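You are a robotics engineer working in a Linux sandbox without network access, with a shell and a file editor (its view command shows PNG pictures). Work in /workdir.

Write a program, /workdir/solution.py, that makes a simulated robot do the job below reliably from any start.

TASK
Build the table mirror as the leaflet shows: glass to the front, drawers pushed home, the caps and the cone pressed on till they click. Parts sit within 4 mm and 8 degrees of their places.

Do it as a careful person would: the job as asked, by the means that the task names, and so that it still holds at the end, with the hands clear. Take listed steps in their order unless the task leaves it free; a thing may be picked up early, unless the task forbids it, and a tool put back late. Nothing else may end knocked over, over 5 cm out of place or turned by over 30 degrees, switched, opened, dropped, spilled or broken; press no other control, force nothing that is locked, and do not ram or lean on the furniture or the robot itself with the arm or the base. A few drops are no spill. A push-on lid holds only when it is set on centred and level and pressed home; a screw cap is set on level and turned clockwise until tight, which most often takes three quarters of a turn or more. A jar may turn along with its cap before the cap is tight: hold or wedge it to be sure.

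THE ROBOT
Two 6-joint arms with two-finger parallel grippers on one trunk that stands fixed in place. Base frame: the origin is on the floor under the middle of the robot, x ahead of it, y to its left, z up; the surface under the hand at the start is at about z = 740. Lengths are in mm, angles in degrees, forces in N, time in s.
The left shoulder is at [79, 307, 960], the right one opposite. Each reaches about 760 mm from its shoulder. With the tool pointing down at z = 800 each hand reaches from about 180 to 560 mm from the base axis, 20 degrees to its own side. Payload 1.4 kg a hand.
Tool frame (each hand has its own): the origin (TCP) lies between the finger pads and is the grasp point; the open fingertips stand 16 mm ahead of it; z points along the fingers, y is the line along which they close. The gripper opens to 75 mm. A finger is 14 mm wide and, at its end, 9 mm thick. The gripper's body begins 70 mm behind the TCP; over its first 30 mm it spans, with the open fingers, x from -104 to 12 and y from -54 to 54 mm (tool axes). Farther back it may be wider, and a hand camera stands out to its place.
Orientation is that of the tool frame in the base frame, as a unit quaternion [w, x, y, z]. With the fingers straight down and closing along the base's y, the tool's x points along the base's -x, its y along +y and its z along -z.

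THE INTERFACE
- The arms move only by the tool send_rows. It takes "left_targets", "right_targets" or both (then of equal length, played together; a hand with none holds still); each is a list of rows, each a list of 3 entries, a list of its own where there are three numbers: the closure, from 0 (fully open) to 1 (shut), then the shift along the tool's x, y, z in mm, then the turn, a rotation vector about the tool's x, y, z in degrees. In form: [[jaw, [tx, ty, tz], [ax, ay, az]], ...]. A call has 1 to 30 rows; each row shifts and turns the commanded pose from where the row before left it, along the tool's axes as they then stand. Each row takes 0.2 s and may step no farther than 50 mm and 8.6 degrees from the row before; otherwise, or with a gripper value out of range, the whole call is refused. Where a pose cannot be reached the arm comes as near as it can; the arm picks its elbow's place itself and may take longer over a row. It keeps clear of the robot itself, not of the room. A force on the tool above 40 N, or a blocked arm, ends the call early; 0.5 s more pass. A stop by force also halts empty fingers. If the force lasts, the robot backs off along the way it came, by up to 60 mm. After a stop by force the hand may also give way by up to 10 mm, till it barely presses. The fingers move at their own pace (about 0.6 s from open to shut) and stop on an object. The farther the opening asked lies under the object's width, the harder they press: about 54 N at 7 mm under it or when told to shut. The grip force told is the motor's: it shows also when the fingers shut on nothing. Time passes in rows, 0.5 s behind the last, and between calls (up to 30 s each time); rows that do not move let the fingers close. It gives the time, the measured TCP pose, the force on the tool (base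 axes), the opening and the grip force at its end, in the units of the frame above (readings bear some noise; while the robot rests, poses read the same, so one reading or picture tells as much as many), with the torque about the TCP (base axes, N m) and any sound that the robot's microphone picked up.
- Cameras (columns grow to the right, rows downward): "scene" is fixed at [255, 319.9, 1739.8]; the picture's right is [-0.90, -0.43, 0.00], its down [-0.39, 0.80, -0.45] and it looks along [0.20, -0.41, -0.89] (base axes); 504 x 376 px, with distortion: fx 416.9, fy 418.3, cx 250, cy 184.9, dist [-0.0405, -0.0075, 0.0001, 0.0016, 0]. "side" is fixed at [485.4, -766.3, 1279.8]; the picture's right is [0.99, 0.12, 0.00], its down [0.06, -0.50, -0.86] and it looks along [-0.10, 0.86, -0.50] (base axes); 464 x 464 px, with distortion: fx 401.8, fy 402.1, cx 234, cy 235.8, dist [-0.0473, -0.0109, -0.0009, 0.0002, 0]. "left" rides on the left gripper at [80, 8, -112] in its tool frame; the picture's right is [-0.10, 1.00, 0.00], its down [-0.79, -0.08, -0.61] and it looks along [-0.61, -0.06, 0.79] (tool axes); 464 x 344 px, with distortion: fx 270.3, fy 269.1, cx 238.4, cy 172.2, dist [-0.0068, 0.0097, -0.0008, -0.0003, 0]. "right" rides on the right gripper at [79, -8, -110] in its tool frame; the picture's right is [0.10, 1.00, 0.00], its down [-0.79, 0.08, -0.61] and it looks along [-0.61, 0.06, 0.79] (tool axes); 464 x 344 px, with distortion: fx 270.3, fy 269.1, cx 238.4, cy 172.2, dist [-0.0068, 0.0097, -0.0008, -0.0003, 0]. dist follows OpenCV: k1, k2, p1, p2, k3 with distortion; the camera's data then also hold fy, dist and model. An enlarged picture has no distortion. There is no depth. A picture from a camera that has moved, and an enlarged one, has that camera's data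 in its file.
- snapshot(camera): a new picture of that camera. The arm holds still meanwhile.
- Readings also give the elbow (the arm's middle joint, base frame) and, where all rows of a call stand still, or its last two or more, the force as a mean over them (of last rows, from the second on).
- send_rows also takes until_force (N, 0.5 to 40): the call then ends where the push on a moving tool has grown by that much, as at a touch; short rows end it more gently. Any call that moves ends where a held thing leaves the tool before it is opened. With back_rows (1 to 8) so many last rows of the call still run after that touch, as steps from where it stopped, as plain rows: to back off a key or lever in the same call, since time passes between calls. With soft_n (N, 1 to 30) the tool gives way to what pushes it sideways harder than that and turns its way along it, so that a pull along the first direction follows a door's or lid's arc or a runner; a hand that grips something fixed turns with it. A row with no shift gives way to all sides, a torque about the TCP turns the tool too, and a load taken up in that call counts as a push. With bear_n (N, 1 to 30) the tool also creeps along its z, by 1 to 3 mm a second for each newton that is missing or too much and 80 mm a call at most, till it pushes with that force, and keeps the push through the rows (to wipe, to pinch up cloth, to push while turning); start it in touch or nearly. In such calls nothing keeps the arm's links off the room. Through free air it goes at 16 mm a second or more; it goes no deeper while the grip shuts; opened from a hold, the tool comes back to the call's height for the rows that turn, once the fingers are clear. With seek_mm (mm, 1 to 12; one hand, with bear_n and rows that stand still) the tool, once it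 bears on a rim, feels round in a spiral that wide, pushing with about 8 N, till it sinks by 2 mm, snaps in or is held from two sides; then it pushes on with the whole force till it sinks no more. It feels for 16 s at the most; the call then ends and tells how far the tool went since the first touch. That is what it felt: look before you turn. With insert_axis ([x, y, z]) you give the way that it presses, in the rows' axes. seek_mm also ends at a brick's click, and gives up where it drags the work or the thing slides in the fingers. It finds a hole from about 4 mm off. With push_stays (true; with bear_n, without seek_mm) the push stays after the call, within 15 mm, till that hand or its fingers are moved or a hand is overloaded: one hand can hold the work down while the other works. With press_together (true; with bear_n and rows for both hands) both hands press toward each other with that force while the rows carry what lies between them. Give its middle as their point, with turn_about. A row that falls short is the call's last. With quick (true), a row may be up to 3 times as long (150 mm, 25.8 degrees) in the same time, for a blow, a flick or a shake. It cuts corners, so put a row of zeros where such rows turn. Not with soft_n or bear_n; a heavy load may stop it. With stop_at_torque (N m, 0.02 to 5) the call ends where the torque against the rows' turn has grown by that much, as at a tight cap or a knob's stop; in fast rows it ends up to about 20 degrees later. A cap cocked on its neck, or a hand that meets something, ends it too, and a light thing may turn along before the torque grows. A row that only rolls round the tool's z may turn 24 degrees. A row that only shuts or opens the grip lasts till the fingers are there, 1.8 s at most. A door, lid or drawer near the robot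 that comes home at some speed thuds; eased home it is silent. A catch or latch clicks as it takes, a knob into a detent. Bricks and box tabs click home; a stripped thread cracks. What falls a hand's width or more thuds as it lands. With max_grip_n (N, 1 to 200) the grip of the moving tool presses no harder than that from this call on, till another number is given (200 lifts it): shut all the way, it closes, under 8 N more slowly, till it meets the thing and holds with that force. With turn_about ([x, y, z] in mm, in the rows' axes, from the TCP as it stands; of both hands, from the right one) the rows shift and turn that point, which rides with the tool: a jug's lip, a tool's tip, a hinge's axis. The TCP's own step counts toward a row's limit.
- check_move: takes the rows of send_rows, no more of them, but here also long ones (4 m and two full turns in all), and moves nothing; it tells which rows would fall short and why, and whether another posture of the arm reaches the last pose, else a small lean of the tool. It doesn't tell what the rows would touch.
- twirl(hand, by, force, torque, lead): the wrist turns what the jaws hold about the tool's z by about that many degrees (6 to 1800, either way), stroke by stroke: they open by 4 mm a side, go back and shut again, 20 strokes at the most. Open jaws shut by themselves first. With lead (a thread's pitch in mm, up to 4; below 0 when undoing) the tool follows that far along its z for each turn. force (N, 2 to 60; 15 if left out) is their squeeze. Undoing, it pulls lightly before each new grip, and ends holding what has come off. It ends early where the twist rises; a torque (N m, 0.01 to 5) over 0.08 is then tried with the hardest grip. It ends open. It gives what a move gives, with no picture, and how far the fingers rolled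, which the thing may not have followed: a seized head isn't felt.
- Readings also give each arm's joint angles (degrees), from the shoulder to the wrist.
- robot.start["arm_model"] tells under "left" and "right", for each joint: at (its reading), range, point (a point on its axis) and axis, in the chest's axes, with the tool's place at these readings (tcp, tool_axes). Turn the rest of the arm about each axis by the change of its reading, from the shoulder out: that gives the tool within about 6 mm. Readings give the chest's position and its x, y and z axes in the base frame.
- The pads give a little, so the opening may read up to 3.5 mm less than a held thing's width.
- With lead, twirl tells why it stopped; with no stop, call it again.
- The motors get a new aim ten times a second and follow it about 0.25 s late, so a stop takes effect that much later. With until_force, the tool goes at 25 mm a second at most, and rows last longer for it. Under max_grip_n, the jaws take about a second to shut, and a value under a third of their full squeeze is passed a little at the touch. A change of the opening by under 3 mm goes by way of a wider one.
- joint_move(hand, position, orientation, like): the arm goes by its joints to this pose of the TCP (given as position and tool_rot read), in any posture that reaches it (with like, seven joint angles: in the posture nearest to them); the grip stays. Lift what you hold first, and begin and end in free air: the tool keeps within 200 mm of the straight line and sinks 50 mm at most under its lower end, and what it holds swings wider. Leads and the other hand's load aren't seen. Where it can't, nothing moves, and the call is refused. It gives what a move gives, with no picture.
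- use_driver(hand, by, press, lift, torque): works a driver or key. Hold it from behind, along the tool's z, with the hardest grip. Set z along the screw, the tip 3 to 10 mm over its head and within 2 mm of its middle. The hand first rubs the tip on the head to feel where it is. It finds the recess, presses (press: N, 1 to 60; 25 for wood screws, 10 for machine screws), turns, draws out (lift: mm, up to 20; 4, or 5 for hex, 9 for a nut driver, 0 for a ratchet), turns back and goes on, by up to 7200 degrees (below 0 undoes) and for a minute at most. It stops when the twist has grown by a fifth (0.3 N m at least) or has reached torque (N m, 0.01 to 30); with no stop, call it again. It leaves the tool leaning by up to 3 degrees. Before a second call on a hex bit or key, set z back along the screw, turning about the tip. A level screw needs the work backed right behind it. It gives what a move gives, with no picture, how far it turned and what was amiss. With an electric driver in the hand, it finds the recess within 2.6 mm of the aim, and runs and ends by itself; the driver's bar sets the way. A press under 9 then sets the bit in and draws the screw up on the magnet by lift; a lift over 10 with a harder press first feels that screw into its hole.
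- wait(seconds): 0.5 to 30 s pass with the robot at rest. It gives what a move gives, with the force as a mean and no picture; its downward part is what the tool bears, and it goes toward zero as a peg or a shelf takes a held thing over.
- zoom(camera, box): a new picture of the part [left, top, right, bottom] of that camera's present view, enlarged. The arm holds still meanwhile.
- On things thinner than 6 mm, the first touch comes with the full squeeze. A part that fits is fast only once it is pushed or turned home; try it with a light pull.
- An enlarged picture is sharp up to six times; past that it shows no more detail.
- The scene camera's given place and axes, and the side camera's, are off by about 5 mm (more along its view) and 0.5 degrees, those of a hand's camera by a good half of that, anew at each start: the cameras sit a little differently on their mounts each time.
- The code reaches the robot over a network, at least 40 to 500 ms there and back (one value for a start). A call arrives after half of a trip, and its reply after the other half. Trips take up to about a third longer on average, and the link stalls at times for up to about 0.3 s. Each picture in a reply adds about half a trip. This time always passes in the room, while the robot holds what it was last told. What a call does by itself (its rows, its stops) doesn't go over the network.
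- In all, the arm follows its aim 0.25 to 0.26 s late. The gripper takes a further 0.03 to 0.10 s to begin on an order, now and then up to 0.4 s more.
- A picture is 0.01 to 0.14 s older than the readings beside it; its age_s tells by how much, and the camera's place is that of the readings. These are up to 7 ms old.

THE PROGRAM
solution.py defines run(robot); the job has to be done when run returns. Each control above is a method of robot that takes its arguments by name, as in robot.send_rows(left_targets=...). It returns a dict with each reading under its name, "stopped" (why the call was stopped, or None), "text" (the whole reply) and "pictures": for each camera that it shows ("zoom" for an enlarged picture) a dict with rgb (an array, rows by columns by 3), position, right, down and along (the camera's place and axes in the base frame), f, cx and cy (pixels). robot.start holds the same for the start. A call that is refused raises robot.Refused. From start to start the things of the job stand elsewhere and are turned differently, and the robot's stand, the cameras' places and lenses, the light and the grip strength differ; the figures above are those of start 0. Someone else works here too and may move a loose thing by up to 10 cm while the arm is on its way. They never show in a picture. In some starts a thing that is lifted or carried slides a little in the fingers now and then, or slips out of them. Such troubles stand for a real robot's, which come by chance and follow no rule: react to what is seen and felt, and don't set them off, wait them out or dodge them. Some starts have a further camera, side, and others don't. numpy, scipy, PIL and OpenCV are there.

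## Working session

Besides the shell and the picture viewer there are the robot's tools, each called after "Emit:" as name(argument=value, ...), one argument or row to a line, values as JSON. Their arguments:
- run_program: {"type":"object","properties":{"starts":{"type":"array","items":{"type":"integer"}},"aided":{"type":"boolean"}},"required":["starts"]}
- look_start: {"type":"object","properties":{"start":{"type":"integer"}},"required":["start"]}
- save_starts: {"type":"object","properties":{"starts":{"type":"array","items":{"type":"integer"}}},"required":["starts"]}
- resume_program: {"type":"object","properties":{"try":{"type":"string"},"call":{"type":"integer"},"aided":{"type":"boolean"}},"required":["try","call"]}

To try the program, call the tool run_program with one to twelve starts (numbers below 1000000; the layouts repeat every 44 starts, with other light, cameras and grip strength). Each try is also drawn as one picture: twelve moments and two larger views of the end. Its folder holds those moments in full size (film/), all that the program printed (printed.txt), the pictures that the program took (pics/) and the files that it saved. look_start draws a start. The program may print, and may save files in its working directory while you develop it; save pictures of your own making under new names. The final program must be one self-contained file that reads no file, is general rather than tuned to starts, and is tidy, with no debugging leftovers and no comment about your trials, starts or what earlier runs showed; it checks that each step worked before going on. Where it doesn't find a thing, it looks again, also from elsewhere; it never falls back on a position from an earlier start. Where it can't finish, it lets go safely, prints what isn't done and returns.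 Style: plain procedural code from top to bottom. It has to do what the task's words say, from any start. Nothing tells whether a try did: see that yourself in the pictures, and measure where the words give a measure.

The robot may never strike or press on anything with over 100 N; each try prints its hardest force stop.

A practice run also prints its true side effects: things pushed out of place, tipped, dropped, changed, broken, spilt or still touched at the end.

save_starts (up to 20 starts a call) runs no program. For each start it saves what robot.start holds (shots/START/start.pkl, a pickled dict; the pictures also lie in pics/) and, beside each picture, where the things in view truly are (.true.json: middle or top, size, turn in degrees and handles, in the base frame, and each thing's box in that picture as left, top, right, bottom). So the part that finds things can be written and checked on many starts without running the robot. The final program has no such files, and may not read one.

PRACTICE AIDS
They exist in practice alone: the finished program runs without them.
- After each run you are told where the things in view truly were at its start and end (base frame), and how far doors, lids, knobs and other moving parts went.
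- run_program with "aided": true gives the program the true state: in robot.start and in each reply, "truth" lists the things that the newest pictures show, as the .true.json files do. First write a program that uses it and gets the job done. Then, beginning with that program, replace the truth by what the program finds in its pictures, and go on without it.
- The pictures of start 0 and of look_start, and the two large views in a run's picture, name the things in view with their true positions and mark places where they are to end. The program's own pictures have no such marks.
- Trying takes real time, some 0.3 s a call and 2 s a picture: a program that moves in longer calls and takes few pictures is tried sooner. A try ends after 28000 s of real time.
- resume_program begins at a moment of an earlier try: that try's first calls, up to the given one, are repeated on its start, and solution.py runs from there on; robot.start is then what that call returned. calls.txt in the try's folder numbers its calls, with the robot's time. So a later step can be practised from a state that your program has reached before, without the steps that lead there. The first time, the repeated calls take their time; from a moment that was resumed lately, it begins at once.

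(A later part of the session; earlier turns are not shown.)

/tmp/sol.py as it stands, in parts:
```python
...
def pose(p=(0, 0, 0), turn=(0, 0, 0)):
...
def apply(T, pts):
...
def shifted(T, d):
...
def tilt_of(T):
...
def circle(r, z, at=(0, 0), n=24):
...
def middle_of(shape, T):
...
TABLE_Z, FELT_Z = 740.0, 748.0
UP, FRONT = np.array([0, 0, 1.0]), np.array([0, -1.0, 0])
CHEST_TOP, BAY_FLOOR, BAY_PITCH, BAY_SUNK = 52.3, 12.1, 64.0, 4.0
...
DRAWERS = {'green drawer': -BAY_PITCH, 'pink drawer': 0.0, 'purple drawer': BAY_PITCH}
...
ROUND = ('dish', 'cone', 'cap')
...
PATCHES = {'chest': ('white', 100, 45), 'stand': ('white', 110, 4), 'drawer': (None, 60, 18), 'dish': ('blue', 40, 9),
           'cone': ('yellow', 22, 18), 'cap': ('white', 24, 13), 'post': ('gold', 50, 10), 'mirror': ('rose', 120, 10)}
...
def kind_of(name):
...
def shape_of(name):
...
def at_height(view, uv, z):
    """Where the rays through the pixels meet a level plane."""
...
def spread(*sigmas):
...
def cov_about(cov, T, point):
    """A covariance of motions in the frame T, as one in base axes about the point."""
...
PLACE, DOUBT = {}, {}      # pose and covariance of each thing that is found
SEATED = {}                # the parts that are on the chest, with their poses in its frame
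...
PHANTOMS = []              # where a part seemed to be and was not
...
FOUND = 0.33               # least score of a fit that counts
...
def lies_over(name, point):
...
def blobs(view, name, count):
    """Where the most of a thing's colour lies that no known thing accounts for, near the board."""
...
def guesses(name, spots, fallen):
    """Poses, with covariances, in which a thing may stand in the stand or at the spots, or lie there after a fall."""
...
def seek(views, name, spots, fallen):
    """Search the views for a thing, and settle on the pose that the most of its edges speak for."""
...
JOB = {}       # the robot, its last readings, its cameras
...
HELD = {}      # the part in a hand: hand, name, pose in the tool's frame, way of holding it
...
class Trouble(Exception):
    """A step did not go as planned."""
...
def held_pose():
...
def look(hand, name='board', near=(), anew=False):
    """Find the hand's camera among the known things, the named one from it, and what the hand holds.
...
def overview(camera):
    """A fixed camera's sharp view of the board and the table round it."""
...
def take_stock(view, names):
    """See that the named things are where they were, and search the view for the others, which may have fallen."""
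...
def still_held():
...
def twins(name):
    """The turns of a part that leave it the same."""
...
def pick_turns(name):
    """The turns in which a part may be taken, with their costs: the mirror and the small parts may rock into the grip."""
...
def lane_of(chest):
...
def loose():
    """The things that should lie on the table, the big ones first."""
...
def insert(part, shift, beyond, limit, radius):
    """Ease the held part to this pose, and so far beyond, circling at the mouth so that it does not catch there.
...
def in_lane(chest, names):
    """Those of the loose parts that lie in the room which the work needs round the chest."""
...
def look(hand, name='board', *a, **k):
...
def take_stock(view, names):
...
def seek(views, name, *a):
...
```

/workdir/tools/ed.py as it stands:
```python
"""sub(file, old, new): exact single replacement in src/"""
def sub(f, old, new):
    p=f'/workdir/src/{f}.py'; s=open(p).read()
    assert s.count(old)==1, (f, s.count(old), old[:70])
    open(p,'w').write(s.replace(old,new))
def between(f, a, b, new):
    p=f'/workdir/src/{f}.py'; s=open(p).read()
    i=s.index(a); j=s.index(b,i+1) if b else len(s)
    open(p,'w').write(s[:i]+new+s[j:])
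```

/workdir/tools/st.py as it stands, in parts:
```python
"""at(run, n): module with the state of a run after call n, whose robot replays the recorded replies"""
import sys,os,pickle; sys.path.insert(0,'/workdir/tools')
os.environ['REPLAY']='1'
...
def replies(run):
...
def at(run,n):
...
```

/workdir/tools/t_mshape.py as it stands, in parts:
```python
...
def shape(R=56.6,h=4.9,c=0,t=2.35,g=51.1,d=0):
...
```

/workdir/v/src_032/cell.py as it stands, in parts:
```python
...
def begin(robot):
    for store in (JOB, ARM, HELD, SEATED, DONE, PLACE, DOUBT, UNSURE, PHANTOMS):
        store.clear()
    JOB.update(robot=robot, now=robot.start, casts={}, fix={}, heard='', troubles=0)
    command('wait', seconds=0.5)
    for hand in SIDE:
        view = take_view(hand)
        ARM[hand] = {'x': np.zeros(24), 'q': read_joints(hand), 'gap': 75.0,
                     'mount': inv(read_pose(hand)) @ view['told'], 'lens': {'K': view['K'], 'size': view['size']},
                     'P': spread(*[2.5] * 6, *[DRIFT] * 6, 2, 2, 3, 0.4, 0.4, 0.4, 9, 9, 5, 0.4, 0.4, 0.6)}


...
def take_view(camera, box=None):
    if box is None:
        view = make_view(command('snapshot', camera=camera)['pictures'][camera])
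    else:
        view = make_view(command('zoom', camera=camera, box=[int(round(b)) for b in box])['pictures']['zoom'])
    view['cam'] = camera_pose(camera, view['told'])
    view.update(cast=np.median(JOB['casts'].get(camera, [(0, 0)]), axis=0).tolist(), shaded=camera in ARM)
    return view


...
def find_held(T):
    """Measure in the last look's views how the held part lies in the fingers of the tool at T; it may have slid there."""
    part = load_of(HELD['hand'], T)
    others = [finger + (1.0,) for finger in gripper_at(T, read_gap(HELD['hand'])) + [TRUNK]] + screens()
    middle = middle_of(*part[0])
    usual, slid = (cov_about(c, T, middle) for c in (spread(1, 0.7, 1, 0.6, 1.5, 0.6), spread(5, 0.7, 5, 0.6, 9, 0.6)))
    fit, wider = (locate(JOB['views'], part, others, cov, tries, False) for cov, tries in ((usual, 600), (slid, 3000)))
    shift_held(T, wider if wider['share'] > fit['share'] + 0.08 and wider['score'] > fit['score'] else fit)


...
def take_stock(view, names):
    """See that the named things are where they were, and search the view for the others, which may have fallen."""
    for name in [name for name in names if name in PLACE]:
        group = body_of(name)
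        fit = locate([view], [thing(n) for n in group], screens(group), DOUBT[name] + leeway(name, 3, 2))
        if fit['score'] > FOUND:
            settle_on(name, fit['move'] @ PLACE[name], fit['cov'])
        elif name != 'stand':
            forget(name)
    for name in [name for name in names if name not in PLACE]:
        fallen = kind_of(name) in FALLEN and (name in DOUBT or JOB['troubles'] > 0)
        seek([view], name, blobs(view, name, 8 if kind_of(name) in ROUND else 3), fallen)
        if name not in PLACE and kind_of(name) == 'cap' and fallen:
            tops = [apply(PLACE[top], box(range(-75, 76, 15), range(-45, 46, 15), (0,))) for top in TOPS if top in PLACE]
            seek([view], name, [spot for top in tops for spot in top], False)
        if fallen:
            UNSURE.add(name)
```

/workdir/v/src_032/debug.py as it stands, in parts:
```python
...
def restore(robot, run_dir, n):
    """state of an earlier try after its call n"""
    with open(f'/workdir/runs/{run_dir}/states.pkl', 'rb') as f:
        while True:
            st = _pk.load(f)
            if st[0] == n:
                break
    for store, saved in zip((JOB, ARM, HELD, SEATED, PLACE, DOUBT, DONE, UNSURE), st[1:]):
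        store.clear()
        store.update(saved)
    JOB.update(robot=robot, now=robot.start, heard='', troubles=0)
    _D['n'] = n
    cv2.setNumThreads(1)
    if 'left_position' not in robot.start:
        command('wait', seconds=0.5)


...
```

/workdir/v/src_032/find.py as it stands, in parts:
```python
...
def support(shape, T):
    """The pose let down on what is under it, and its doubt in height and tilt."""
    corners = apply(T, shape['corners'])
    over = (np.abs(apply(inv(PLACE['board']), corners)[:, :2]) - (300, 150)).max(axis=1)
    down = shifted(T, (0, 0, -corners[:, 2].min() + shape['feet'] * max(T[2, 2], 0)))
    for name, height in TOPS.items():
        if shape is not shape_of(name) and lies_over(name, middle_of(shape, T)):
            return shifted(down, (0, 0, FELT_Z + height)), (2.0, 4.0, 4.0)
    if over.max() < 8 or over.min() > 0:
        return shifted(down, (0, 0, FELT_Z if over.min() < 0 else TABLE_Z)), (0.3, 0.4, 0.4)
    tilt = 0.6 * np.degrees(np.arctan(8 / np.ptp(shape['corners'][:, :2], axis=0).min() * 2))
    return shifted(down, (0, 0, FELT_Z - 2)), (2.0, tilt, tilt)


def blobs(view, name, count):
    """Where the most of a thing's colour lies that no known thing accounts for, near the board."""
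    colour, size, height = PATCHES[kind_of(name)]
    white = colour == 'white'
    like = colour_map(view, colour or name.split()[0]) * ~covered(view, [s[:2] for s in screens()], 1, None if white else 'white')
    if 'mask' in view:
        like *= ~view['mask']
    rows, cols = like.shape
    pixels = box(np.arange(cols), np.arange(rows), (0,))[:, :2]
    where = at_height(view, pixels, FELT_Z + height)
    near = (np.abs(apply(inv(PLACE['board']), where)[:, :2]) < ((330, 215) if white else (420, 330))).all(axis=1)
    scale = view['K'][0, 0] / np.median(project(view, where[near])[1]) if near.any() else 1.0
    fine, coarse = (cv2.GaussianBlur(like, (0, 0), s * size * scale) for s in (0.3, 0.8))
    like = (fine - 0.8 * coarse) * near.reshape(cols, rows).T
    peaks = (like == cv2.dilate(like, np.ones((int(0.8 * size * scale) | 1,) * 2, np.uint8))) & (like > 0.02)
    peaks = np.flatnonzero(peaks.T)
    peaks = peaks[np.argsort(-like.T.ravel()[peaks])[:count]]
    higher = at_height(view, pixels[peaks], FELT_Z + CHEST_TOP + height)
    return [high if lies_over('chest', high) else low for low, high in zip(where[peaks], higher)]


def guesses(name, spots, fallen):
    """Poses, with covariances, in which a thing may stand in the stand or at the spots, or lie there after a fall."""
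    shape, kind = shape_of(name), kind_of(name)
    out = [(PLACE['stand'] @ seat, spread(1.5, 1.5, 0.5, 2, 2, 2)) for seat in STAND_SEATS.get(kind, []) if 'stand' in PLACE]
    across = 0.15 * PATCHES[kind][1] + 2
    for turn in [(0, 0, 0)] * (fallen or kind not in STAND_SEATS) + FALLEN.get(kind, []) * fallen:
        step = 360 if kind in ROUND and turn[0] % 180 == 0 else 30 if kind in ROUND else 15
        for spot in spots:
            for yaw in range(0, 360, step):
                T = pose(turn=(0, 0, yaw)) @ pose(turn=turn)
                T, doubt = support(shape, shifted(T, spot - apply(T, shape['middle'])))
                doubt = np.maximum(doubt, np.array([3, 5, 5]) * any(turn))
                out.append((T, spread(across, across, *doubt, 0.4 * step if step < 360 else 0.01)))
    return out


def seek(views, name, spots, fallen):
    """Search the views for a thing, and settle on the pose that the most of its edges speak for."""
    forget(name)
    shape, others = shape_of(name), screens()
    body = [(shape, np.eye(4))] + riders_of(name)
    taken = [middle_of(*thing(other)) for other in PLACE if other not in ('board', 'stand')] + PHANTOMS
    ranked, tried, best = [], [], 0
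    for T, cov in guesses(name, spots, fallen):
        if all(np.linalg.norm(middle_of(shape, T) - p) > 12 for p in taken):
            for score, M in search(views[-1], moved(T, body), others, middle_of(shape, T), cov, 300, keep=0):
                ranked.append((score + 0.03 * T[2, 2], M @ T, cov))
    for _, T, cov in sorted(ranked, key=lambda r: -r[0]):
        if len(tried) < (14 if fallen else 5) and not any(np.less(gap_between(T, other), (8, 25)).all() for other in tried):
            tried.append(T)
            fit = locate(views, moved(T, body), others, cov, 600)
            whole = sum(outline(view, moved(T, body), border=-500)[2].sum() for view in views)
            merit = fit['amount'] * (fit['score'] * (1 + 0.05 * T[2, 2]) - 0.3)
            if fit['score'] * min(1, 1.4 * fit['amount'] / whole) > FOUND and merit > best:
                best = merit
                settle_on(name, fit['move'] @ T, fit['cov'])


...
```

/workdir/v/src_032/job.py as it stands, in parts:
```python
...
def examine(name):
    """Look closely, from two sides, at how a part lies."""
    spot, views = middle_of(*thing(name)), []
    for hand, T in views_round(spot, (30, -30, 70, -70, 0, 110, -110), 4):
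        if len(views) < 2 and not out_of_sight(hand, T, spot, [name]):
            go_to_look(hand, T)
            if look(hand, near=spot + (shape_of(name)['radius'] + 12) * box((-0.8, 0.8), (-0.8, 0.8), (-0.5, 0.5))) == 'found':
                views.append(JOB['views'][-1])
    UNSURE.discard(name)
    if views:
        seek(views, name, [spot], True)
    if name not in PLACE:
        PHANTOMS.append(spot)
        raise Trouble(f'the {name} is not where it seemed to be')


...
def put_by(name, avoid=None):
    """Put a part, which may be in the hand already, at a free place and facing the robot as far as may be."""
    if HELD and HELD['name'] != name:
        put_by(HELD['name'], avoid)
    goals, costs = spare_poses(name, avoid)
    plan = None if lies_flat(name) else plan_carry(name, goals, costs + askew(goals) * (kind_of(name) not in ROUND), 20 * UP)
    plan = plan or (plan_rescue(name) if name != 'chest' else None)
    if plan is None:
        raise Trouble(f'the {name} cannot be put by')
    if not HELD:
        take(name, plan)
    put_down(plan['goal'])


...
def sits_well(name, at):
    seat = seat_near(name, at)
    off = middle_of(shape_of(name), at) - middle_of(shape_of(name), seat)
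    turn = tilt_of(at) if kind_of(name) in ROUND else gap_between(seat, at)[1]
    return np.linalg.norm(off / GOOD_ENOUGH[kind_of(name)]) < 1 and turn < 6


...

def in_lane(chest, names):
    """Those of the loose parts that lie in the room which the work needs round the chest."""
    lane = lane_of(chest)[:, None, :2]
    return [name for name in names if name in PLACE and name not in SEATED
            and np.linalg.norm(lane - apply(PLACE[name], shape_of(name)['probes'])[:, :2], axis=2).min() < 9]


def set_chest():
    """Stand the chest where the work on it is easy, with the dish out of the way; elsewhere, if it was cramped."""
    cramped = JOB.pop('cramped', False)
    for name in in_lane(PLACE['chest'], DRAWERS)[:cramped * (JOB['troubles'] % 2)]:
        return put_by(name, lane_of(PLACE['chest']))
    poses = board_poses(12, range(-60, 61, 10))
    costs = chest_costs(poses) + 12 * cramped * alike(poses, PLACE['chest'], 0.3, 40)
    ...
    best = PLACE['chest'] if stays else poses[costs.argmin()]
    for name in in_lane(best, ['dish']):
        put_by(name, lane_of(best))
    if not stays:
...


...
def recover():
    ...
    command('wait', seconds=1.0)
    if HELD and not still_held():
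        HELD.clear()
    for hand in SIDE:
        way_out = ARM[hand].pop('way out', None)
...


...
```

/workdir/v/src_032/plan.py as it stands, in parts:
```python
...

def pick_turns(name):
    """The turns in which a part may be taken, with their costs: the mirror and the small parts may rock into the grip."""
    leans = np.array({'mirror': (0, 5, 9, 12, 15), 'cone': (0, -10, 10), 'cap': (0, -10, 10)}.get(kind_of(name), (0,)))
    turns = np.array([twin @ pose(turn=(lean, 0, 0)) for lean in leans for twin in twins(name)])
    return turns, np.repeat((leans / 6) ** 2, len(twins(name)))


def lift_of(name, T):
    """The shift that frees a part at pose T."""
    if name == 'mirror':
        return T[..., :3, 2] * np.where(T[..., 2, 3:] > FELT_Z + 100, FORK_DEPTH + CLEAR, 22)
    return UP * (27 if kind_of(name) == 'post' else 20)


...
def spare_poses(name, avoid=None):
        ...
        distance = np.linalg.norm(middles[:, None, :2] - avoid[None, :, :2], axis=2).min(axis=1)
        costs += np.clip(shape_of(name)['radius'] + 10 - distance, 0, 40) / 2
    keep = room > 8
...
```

```bash
cd /workdir && python3 - <<'EOF'
import sys; sys.path.insert(0,'tools')
from ed import *
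# leaning grips of small parts
between('plan','def pick_turns','def lift_of','''def pick_turns(name):
    """The turns in which a part may be taken, with their costs.

    The mirror may rock into the grip; a small part may be taken aslant, and then higher up for the lower finger's sake.
    """
    leans = np.array({'mirror': (0, 5, 9, 12, 15), 'cone': (0, -10, 10), 'cap': (0, -10, 10)}.get(kind_of(name), (0,)))
    rise = 0.4 * UP * (name != 'mirror')
    turns = np.array([twin @ pose(rise * abs(lean), (lean, 0, 0)) for lean in leans for twin in twins(name)])
    return turns, np.repeat((leans / 6) ** 2, len(twins(name)))


''')
sub('cell','''    middle = middle_of(*part[0])
    usual, slid = (cov_about(c, T, middle) for c in (spread(1, 0.7, 1, 0.6, 1.5, 0.6), spread(5, 0.7, 5, 0.6, 9, 0.6)))
''','''    middle, aslant = middle_of(*part[0]), 6 if kind_of(HELD['name']) in ROUND else 0.6
    usual, slid = (cov_about(c, T, middle) for c in (spread(1, 0.7, 1, 0.6, 1.5, 0.6), spread(5, 0.7, 5, aslant, 9, 0.6)))
''')
# a drawer cannot lie too deep
sub('job','''    turn = tilt_of(at) if''','''    if name in DRAWERS and off[1] > 0:     # it cannot have passed its stop
        off[1] /= 3
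    turn = tilt_of(at) if''')
# room round the chest for taking the dish
between('job','def in_lane','def set_chest','''def in_lane(chest, names, margin):
    """Those of the loose parts that lie in the room which the work needs round the chest, or within a margin of it."""
    lane = lane_of(chest)[:, None, :2]
    return [name for name in names if name in PLACE and name not in SEATED
            and np.linalg.norm(lane - apply(PLACE[name], shape_of(name)['probes'])[:, :2], axis=2).min() < margin]


''')
sub('job',"in_lane(PLACE['chest'], DRAWERS)","in_lane(PLACE['chest'], DRAWERS, 9)")
sub('job',"in_lane(best, ['dish'])","in_lane(best, ['dish'], 22)")
sub('plan',"shape_of(name)['radius'] + 10 - distance","shape_of(name)['radius'] + 22 - distance")
sub('job','''    if plan is None:
        raise Trouble(f'the {name} cannot be put by')''','''    if plan is None:
        JOB['cramped'] = True
        raise Trouble(f'the {name} cannot be put by')''')
# fallen parts: guesses along the rays
sub('find','''    higher = at_height(view, pixels[peaks], FELT_Z + CHEST_TOP + height)
    return [high if lies_over('chest', high) else low for low, high in zip(where[peaks], higher)]
''','''    return [(spot, view['cam'][:3, 3] - spot) for spot in where[peaks]]


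def spots_on(rays, height):
    """Where the rays, each a point and a direction, pass so high over the felt or over the chest."""
    low, high = ([p + d * (FELT_Z + top + height - p[2]) / d[2] for p, d in rays] for top in (0, CHEST_TOP))
    return [spot for spot in low if not lies_over('chest', spot)] + [spot for spot in high if lies_over('chest', spot)]
''')
sub('find','"""Where the most of a thing\'s colour lies that no known thing accounts for, near the board."""','"""The rays to where the most of a thing\'s colour lies that no known thing accounts for, near the board."""')
sub('find','''def guesses(name, spots, fallen):
    """Poses, with covariances, in which a thing may stand in the stand or at the spots, or lie there after a fall."""''','''def guesses(name, rays, fallen):
    """Poses, with covariances, in which a thing may stand in the stand or on the rays, or lie there after a fall."""''')
sub('find','''        for spot in spots:
''','''        height = np.ptp(apply(pose(turn=turn), shape['corners'])[:, 2]) / 2 if fallen else PATCHES[kind][2]
        for spot in spots_on(rays, height):
''')
sub('find',"def seek(views, name, spots, fallen):","def seek(views, name, rays, fallen):")
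sub('find',"guesses(name, spots, fallen):\n        if all","guesses(name, rays, fallen):\n        if all")
sub('find',"if other not in ('board', 'stand')] + PHANTOMS","if other not in ('board', 'stand')]")
sub('find','''            if fit['score'] * min(1, 1.4 * fit['amount'] / whole) > FOUND and merit > best:
''','''            phantom = any(np.linalg.norm(middle_of(shape, fit['move'] @ T) - p) < 8 + shape['radius'] / 3 for p in PHANTOMS)
            if fit['score'] * min(1, 1.4 * fit['amount'] / whole) > FOUND and merit > best and not phantom:
''')
sub('find',"for p in taken):","for p in taken + PHANTOMS):")
sub('find',"return shifted(down, (0, 0, FELT_Z + height)), (2.0, 4.0, 4.0)","return shifted(down, (0, 0, FELT_Z + height)), (2.0 if name == 'chest' else 7.0, 4.0, 4.0)")
sub('cell',"seek([view], name, blobs(view, name, 8 if kind_of(name) in ROUND else 3), fallen)","seek([view], name, blobs(view, name, 8 if kind_of(name) in ROUND else 3) + JOB['drops'].get(name, []), fallen)")
sub('cell',"[spot for top in tops for spot in top]","[(spot, UP) for top in tops for spot in top]")
sub('cell',"casts={}, fix={}","casts={}, fix={}, drops={}")
sub('job',"seek(views, name, [spot], True)","seek(views, name, [(spot, UP)], True)")
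sub('move','''and not still_held():
            raise''','''and not still_held():
            JOB['drops'][HELD['name']] = [(middle_of(shape_of(HELD['name']), held_pose()), UP)]
            raise''')
sub('debug',"JOB.update(robot=robot, now=robot.start, heard='', troubles=0)","JOB.update(robot=robot, now=robot.start, heard='', troubles=0); JOB.setdefault('drops', {}); JOB.setdefault('casts', {})")
EOF
cat > /tmp/a.py <<'EOF'
import sys; sys.path.insert(0,'/workdir/tools')
from st import *
np.set_printoptions(precision=1,suppress=True,linewidth=200)
m=at('032_start104',277); m.look('right','chest')
m=at('032_start104',280); near=np.vstack([m.apply(m.held_pose(),m.circle(12,0,n=8))]); m.look('right','chest',near)
for run,n,name,nd in (('032_start89',324,'post 1',321),('032_start94',349,'post 2',344)):
    R=replies(run); n=next(i for i in range(nd,nd+20) if R[i][0]=='snapshot')-1
    m=at(run,nd); d=[(m.middle_of(m.shape_of(name),m.held_pose()),m.UP)]
    m=at(run,nd+1)
    if m.HELD: d=[(m.middle_of(m.shape_of(name),m.held_pose()),m.UP)]
    m=at(run,n); m.JOB['troubles']=1; m.JOB['drops'][name]=d; print(d)
    m.take_stock(m.overview('scene'),m.loose())
EOF
OMP_NUM_THREADS=1 timeout 300 python3 /tmp/a.py 2>&1 | cut -c1-420
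```

```text
LOOK r chest found fix [ 2.1 -0.6 -1.2] m 665/907 0.14(0.16,0.83,40) 0.43(0.48,0.83,42)
   chest moved [-0.8 -0.1 -0.   0.   0.   0.2] est [404.1  14.4 785. ] y-89.1 t0.0 true [403.0, 15.0, 785.0] y-89.0 t0
   held cone slid MUCH [  2.4  -0.9   1.6 -12.2   1.8   0.1] inchest [ 46.  -23.2 112.9] r[10.   7.6 58.4] err [-0.9  1.6 -2.1] ttilt 9
LOOK r chest found fix [-0.2  0.5  0. ] m 661/869 0.38(0.45,0.78,134) 0.83(0.94,0.82,125)
   chest moved [-0.1 -0.4  0.   0.   0.   0.1] est [404.9  14.1 785. ] y-89.1 t0.0 true [403.0, 15.0, 785.0] y-89.0 t0
   held cone slid MUCH [ 2.7 -2.4 -0.3 -9.5 -0.1 -0. ] inchest [ 47.6 -24.5  75.4] r[ 8.5  4.8 59.4] err [-0.6  0.2 -0.3] ttilt 9
[(array([493.2, 110.8, 937.5]), array([0., 0., 1.]))]
SEEK post 1 1 0.63(0.67,0.91,34) 0.62(0.67,0.89,38) 0.61(0.68,0.87,44) 0.65(0.70,0.90,35) 0.56(0.59,0.94,38) 0.44(0.46,0.91,36) 0.55(0.63,0.82,20) 0.66(0.73,0.86,36) 0.41(0.44,0.90,21) 0.44(0.48,0.88,40) 0.27(0.28,0.92,33) 0.37(0.40,0.87,36) 0.44(0.46,0.93,38) 0.53(0.56,0.93,16) at [490.5 111.3 852.3] up [-0. -0.  1.] t2 true [([384.0, -87.0, 805.0], 0), ([491.0, 114.0, 853.0], 0)]
STOCK missing [] chest est [462.9  87.4 785. ] y-95.1 t0.0 true [462.0, 91.0, 785.0] y-95.0 t0
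[(array([ 428. , -118.8,  936.5]), array([0., 0., 1.]))]
SEEK post 2 1 0.49(0.67,0.61,25) 0.46(0.63,0.61,23) 0.31(0.48,0.50,25) 0.22(0.29,0.64,20) 0.35(0.45,0.66,23) 0.20(0.32,0.44,22) 0.37(0.52,0.59,19) 0.14(0.19,0.58,19) 0.28(0.39,0.59,27) 0.28(0.37,0.65,18) 0.28(0.41,0.57,22) 0.31(0.44,0.60,25) 0.21(0.31,0.55,22) 0.31(0.42,0.62,23) at [ 427.1 -118.2  803.3] up [-0. -0.  1.] t2 true [([425.0, -117.0, 823.0], 0), ([428.0, -206.0, 805.0], 0)]
STOCK missing [] chest est [501.9  37.1 785. ] y-93.7 t0.0 true [500.0, 38.0, 785.0] y-94.0 t0
```

```bash
cd /workdir; ls; ls runs | tail -20; wc -l src/*; cat hook.py
```

```text
hook.py
pics
runs
shots
solution.py
src
start0
tools
v
027_start58
027_start60
027_start61
027_start62
031_start102
031_start104
031_start44
031_start49
031_start57
031_start60
031_start61
031_start63
032_start104
032_start148
032_start60
032_start88
032_start89
032_start90
032_start92
032_start94
      0 src/__pycache__
    339 src/cell.py
    216 src/debug.py
     63 src/dev0.py
     33 src/dev1.py
    234 src/find.py
     75 src/geo.py
     10 src/head.txt
    632 src/job.py
     56 src/kin.py
    245 src/move.py
    138 src/parts.py
    340 src/plan.py
    346 src/see.py
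    137 src/shape.py
   2864 total
MOST_TROUBLES = 5
import os as _o
_start = int(_o.getcwd().split('start')[-1])
_drop = {88: {'post': [0.5]}, 89: {'post': [0.85, 0.4]}, 90: {'mirror': [0.5]}, 92: {'cone': [0.6], 'dish': [0.7], 'cap': [0.5]},
         94: {'post': [0.3], 'mirror': [0.9]}}.get(_start, {})
_travel0 = travel
def travel(hand, goal):
    kind = kind_of(HELD['name']) if HELD.get('hand') == hand else None
    if _drop.get(kind) and gap_between(tool_pose(hand), goal)[0] > 90:
        joints, room = route(hand, goal)
        rows = rows_through(hand, joints)
        rows = rows[:max(1, int(len(rows) * _drop[kind].pop(0)))]
        ARM[hand]['way out'] = None
        _say('DROPPING', kind)
        play(hand, rows + [[0.3, [0, 0, 0], [0, 0, 0]]] * 3 + [[1.0, [0, 0, 0], [0, 0, 0]]] * 5)
    _travel0(hand, goal)wc: src/__pycache__: Is a directory
```

```bash
cd /workdir; cat tools/allplan.sh; cat tools/t_plan.py; cat tools/build.py; cat tools/t_survey.py; cat tools/brief.sh
```

```text
export OMP_NUM_THREADS=1; cd /workdir; (python3 tools/t_plan.py 0 1 2 3 4 5 6 7 8 9 > /tmp/p1.txt 2>&1 &  python3 tools/t_plan.py 10 11 12 13 14 15 16 17 18 19 > /tmp/p2.txt 2>&1; wait); cat /tmp/p1.txt /tmp/p2.txt | sed 's/\( LIM\)\+/ LIM/g; s/\[The mirror is built.\]/OK/; s/ cannot be brought to its place/ NO/g'
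"""dry run of the job on true layouts, with a perfect arm and perfect looks"""
import sys; sys.path.insert(0,'/workdir/tools')
import build, time, numpy as np
from dv import full_truth
m=build.load()
Q={}; GAP={}; OUT=[]; N=[0]
def begin(s):
    for st in (m.JOB,m.ARM,m.HELD,m.SEATED,m.PLACE,m.DOUBT,m.DONE): st.clear()
    m.PLACE.update(full_truth(s)); m.note_elbow_room(); m.JOB.update(heard='',troubles=0,casts={})
    for n in m.PLACE: m.DOUBT[n]=m.spread(1,1,1,1,1,1)
    for h,y in (('left',8),('right',-8)):
        M=m.pose((80,y,-112),(0,-37.6,0))@m.pose(turn=(0,0,90))
        m.ARM[h]={'x':np.zeros(24),'mount':M,'gap':75,'tuned':True,'lens':{'K':np.array([[270,0,238],[0,270,172],[0,0,1.]]),'size':np.array([464,344])}}
        Q[h]=m.forward(h,m.PARKED); GAP[h]=75
m.begin=begin
m.read_pose=lambda h:Q[h]
m.read_gap=lambda h:GAP[h]
W=[0]
def command(control,**kw):
    N[0]+=1
    for h in m.SIDE:
        for jaw,t,r in kw.get(h+'_targets',[]):
            assert np.linalg.norm(t)<=50 and np.linalg.norm(r)<=8.6,(t,r)
            Q[h]=Q[h]@m.pose(t,r); GAP[h]=W[0] if jaw==1 else 75*(1-jaw)
            if m.margin_of(m.inverse(h,Q[h]))<-1: OUT.append('LIM')
    m.JOB['heard']+=' snap'
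    return {'stopped':None,'text':''}
m.command=command
def look(*a,**k): N[0]+=2; return 'found'
m.look=look; m.look_across=lambda *a:None
m.measure=lambda name,seat,play:(seat,0.8,True)
m.survey=lambda:[m.park(h) for h in m.SIDE]
_take=m.take
def take(name,plan,*a):
    W[0]=plan['way']['width']
    OUT.append(f"{name[:4]}:{plan['hand'][0].upper()}p{plan['way']['pitch']}"+(f"l{m.tilt_of(plan['turn']):.0f}" if name=='mirror' else '')+f"c{plan['cost']:.0f}")
    _take(name,plan,*a)
m.take=take
_pd=m.put_down
def put_down(goal):
    OUT.append('>'+(f'@({goal[0,3]:.0f},{goal[1,3]:.0f},{m.yaw_of(goal):.0f})' if m.HELD['name']=='chest' else ''))
    _pd(goal)
m.put_down=put_down
_pp=m.plan_push
def plan_push(name):
    h,G=_pp(name); OUT.append(f'/{h[0]}{G[:3,2].round(1).tolist()[:2]}'.replace(' ','').replace('0.','.')); return h,G
m.plan_push=plan_push
m.print=lambda *a:OUT.append('['+' '.join(map(str,a))+']')
if __name__=='__main__':
  for s in map(int,sys.argv[1:]):
    OUT.clear(); t=time.time(); N[0]=0
    m.run(s)
    print(s,' '.join(OUT),f'{time.time()-t:.0f}s n{N[0]}',flush=True)
"""build.py [debug] : join src/*.py into solution.py"""
import re,sys
ORDER=['geo','kin','shape','parts','see','find','cell','move','plan','job']
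def text(debug=False):
    body=[]
    for n in ORDER:
        s=open(f'/workdir/src/{n}.py').read()
        s=re.sub(r'^(from \w[\w.]* import .*|import \w+.*)\n','',s,flags=re.M)
        body.append(s.strip('\n'))
    s=open('/workdir/src/head.txt').read()+'\n\n'+'\n\n\n'.join(body)+'\n'
    if debug: s+='\n\n'+open('/workdir/src/debug.py').read()
    return s
def load(debug=False):
    import types; m=types.ModuleType('sol'); open('/tmp/sol.py','w').write(text(debug)); exec(compile(text(debug),'/tmp/sol.py','exec'),m.__dict__); return m
if __name__=='__main__':
    open('/workdir/solution.py','w').write(text('debug' in sys.argv))
"""t_survey.py RUN... : first survey of recorded runs with the present sources"""
import sys,os,time; sys.path.insert(0,'/workdir/tools')
import replay, numpy as np
def patch(m):
    def calibrate(hand): raise replay.Halt('')
    m.calibrate=calibrate
for run in sys.argv[1:]:
    t=time.time()
    os.chdir('/workdir')
    if os.path.exists('/workdir/hook.py'): pass
    m,r=replay.replay('/workdir/runs/'+run,patch=patch)
    tr=r.start['truth']; m._D['last']=tr
    out=[]; errs={}
    for n in m.loose():
        if n not in m.PLACE: out.append(n+' MISSING'); continue
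        mid=m.middle_of(*m.thing(n)); ts=m._truth_of(n)
        if not ts: continue
        t0=min(ts,key=lambda t:np.linalg.norm(t['centre']-mid))
        errs[n]=(mid-t0['centre'])[:2]
    c=np.median(list(errs.values()),axis=0)
    print(run,f'{time.time()-t:.0f}s',c.round(),' '.join(f"{n[:4]}:{np.linalg.norm(e-c):.0f}"+(f"t{m.tilt_of(m.PLACE[n]):.0f}" if m.tilt_of(m.PLACE[n])>2 else '') for n,e in errs.items()),*out,'mirror rel',round(m.wrap(m.yaw_of(m.PLACE['mirror'])-m.yaw_of(m.PLACE['stand']))) if 'mirror' in m.PLACE and 'stand' in m.PLACE else None,flush=True)
#!/bin/sh
# brief.sh RUNDIR : main events
grep -E "TAKE|TROUBLE|STUCK|WENT_IN|MEASURE|END|Error|MUCH|PUSH_HOME" runs/$1/debug.txt | sed 's/  */ /g; s/\[ /[/g; s/ \]/]/g; s/ t=[0-9]*$//; s/ inchest \[[^]]*\]//; s/ True / /; s/(\([0-9.]*\),[0-9.]*,\([0-9]*\))/(\2)/; s/ est .*//; s/ drawer//' | grep -v "${2:-XXX}" | cut -c1-130
```

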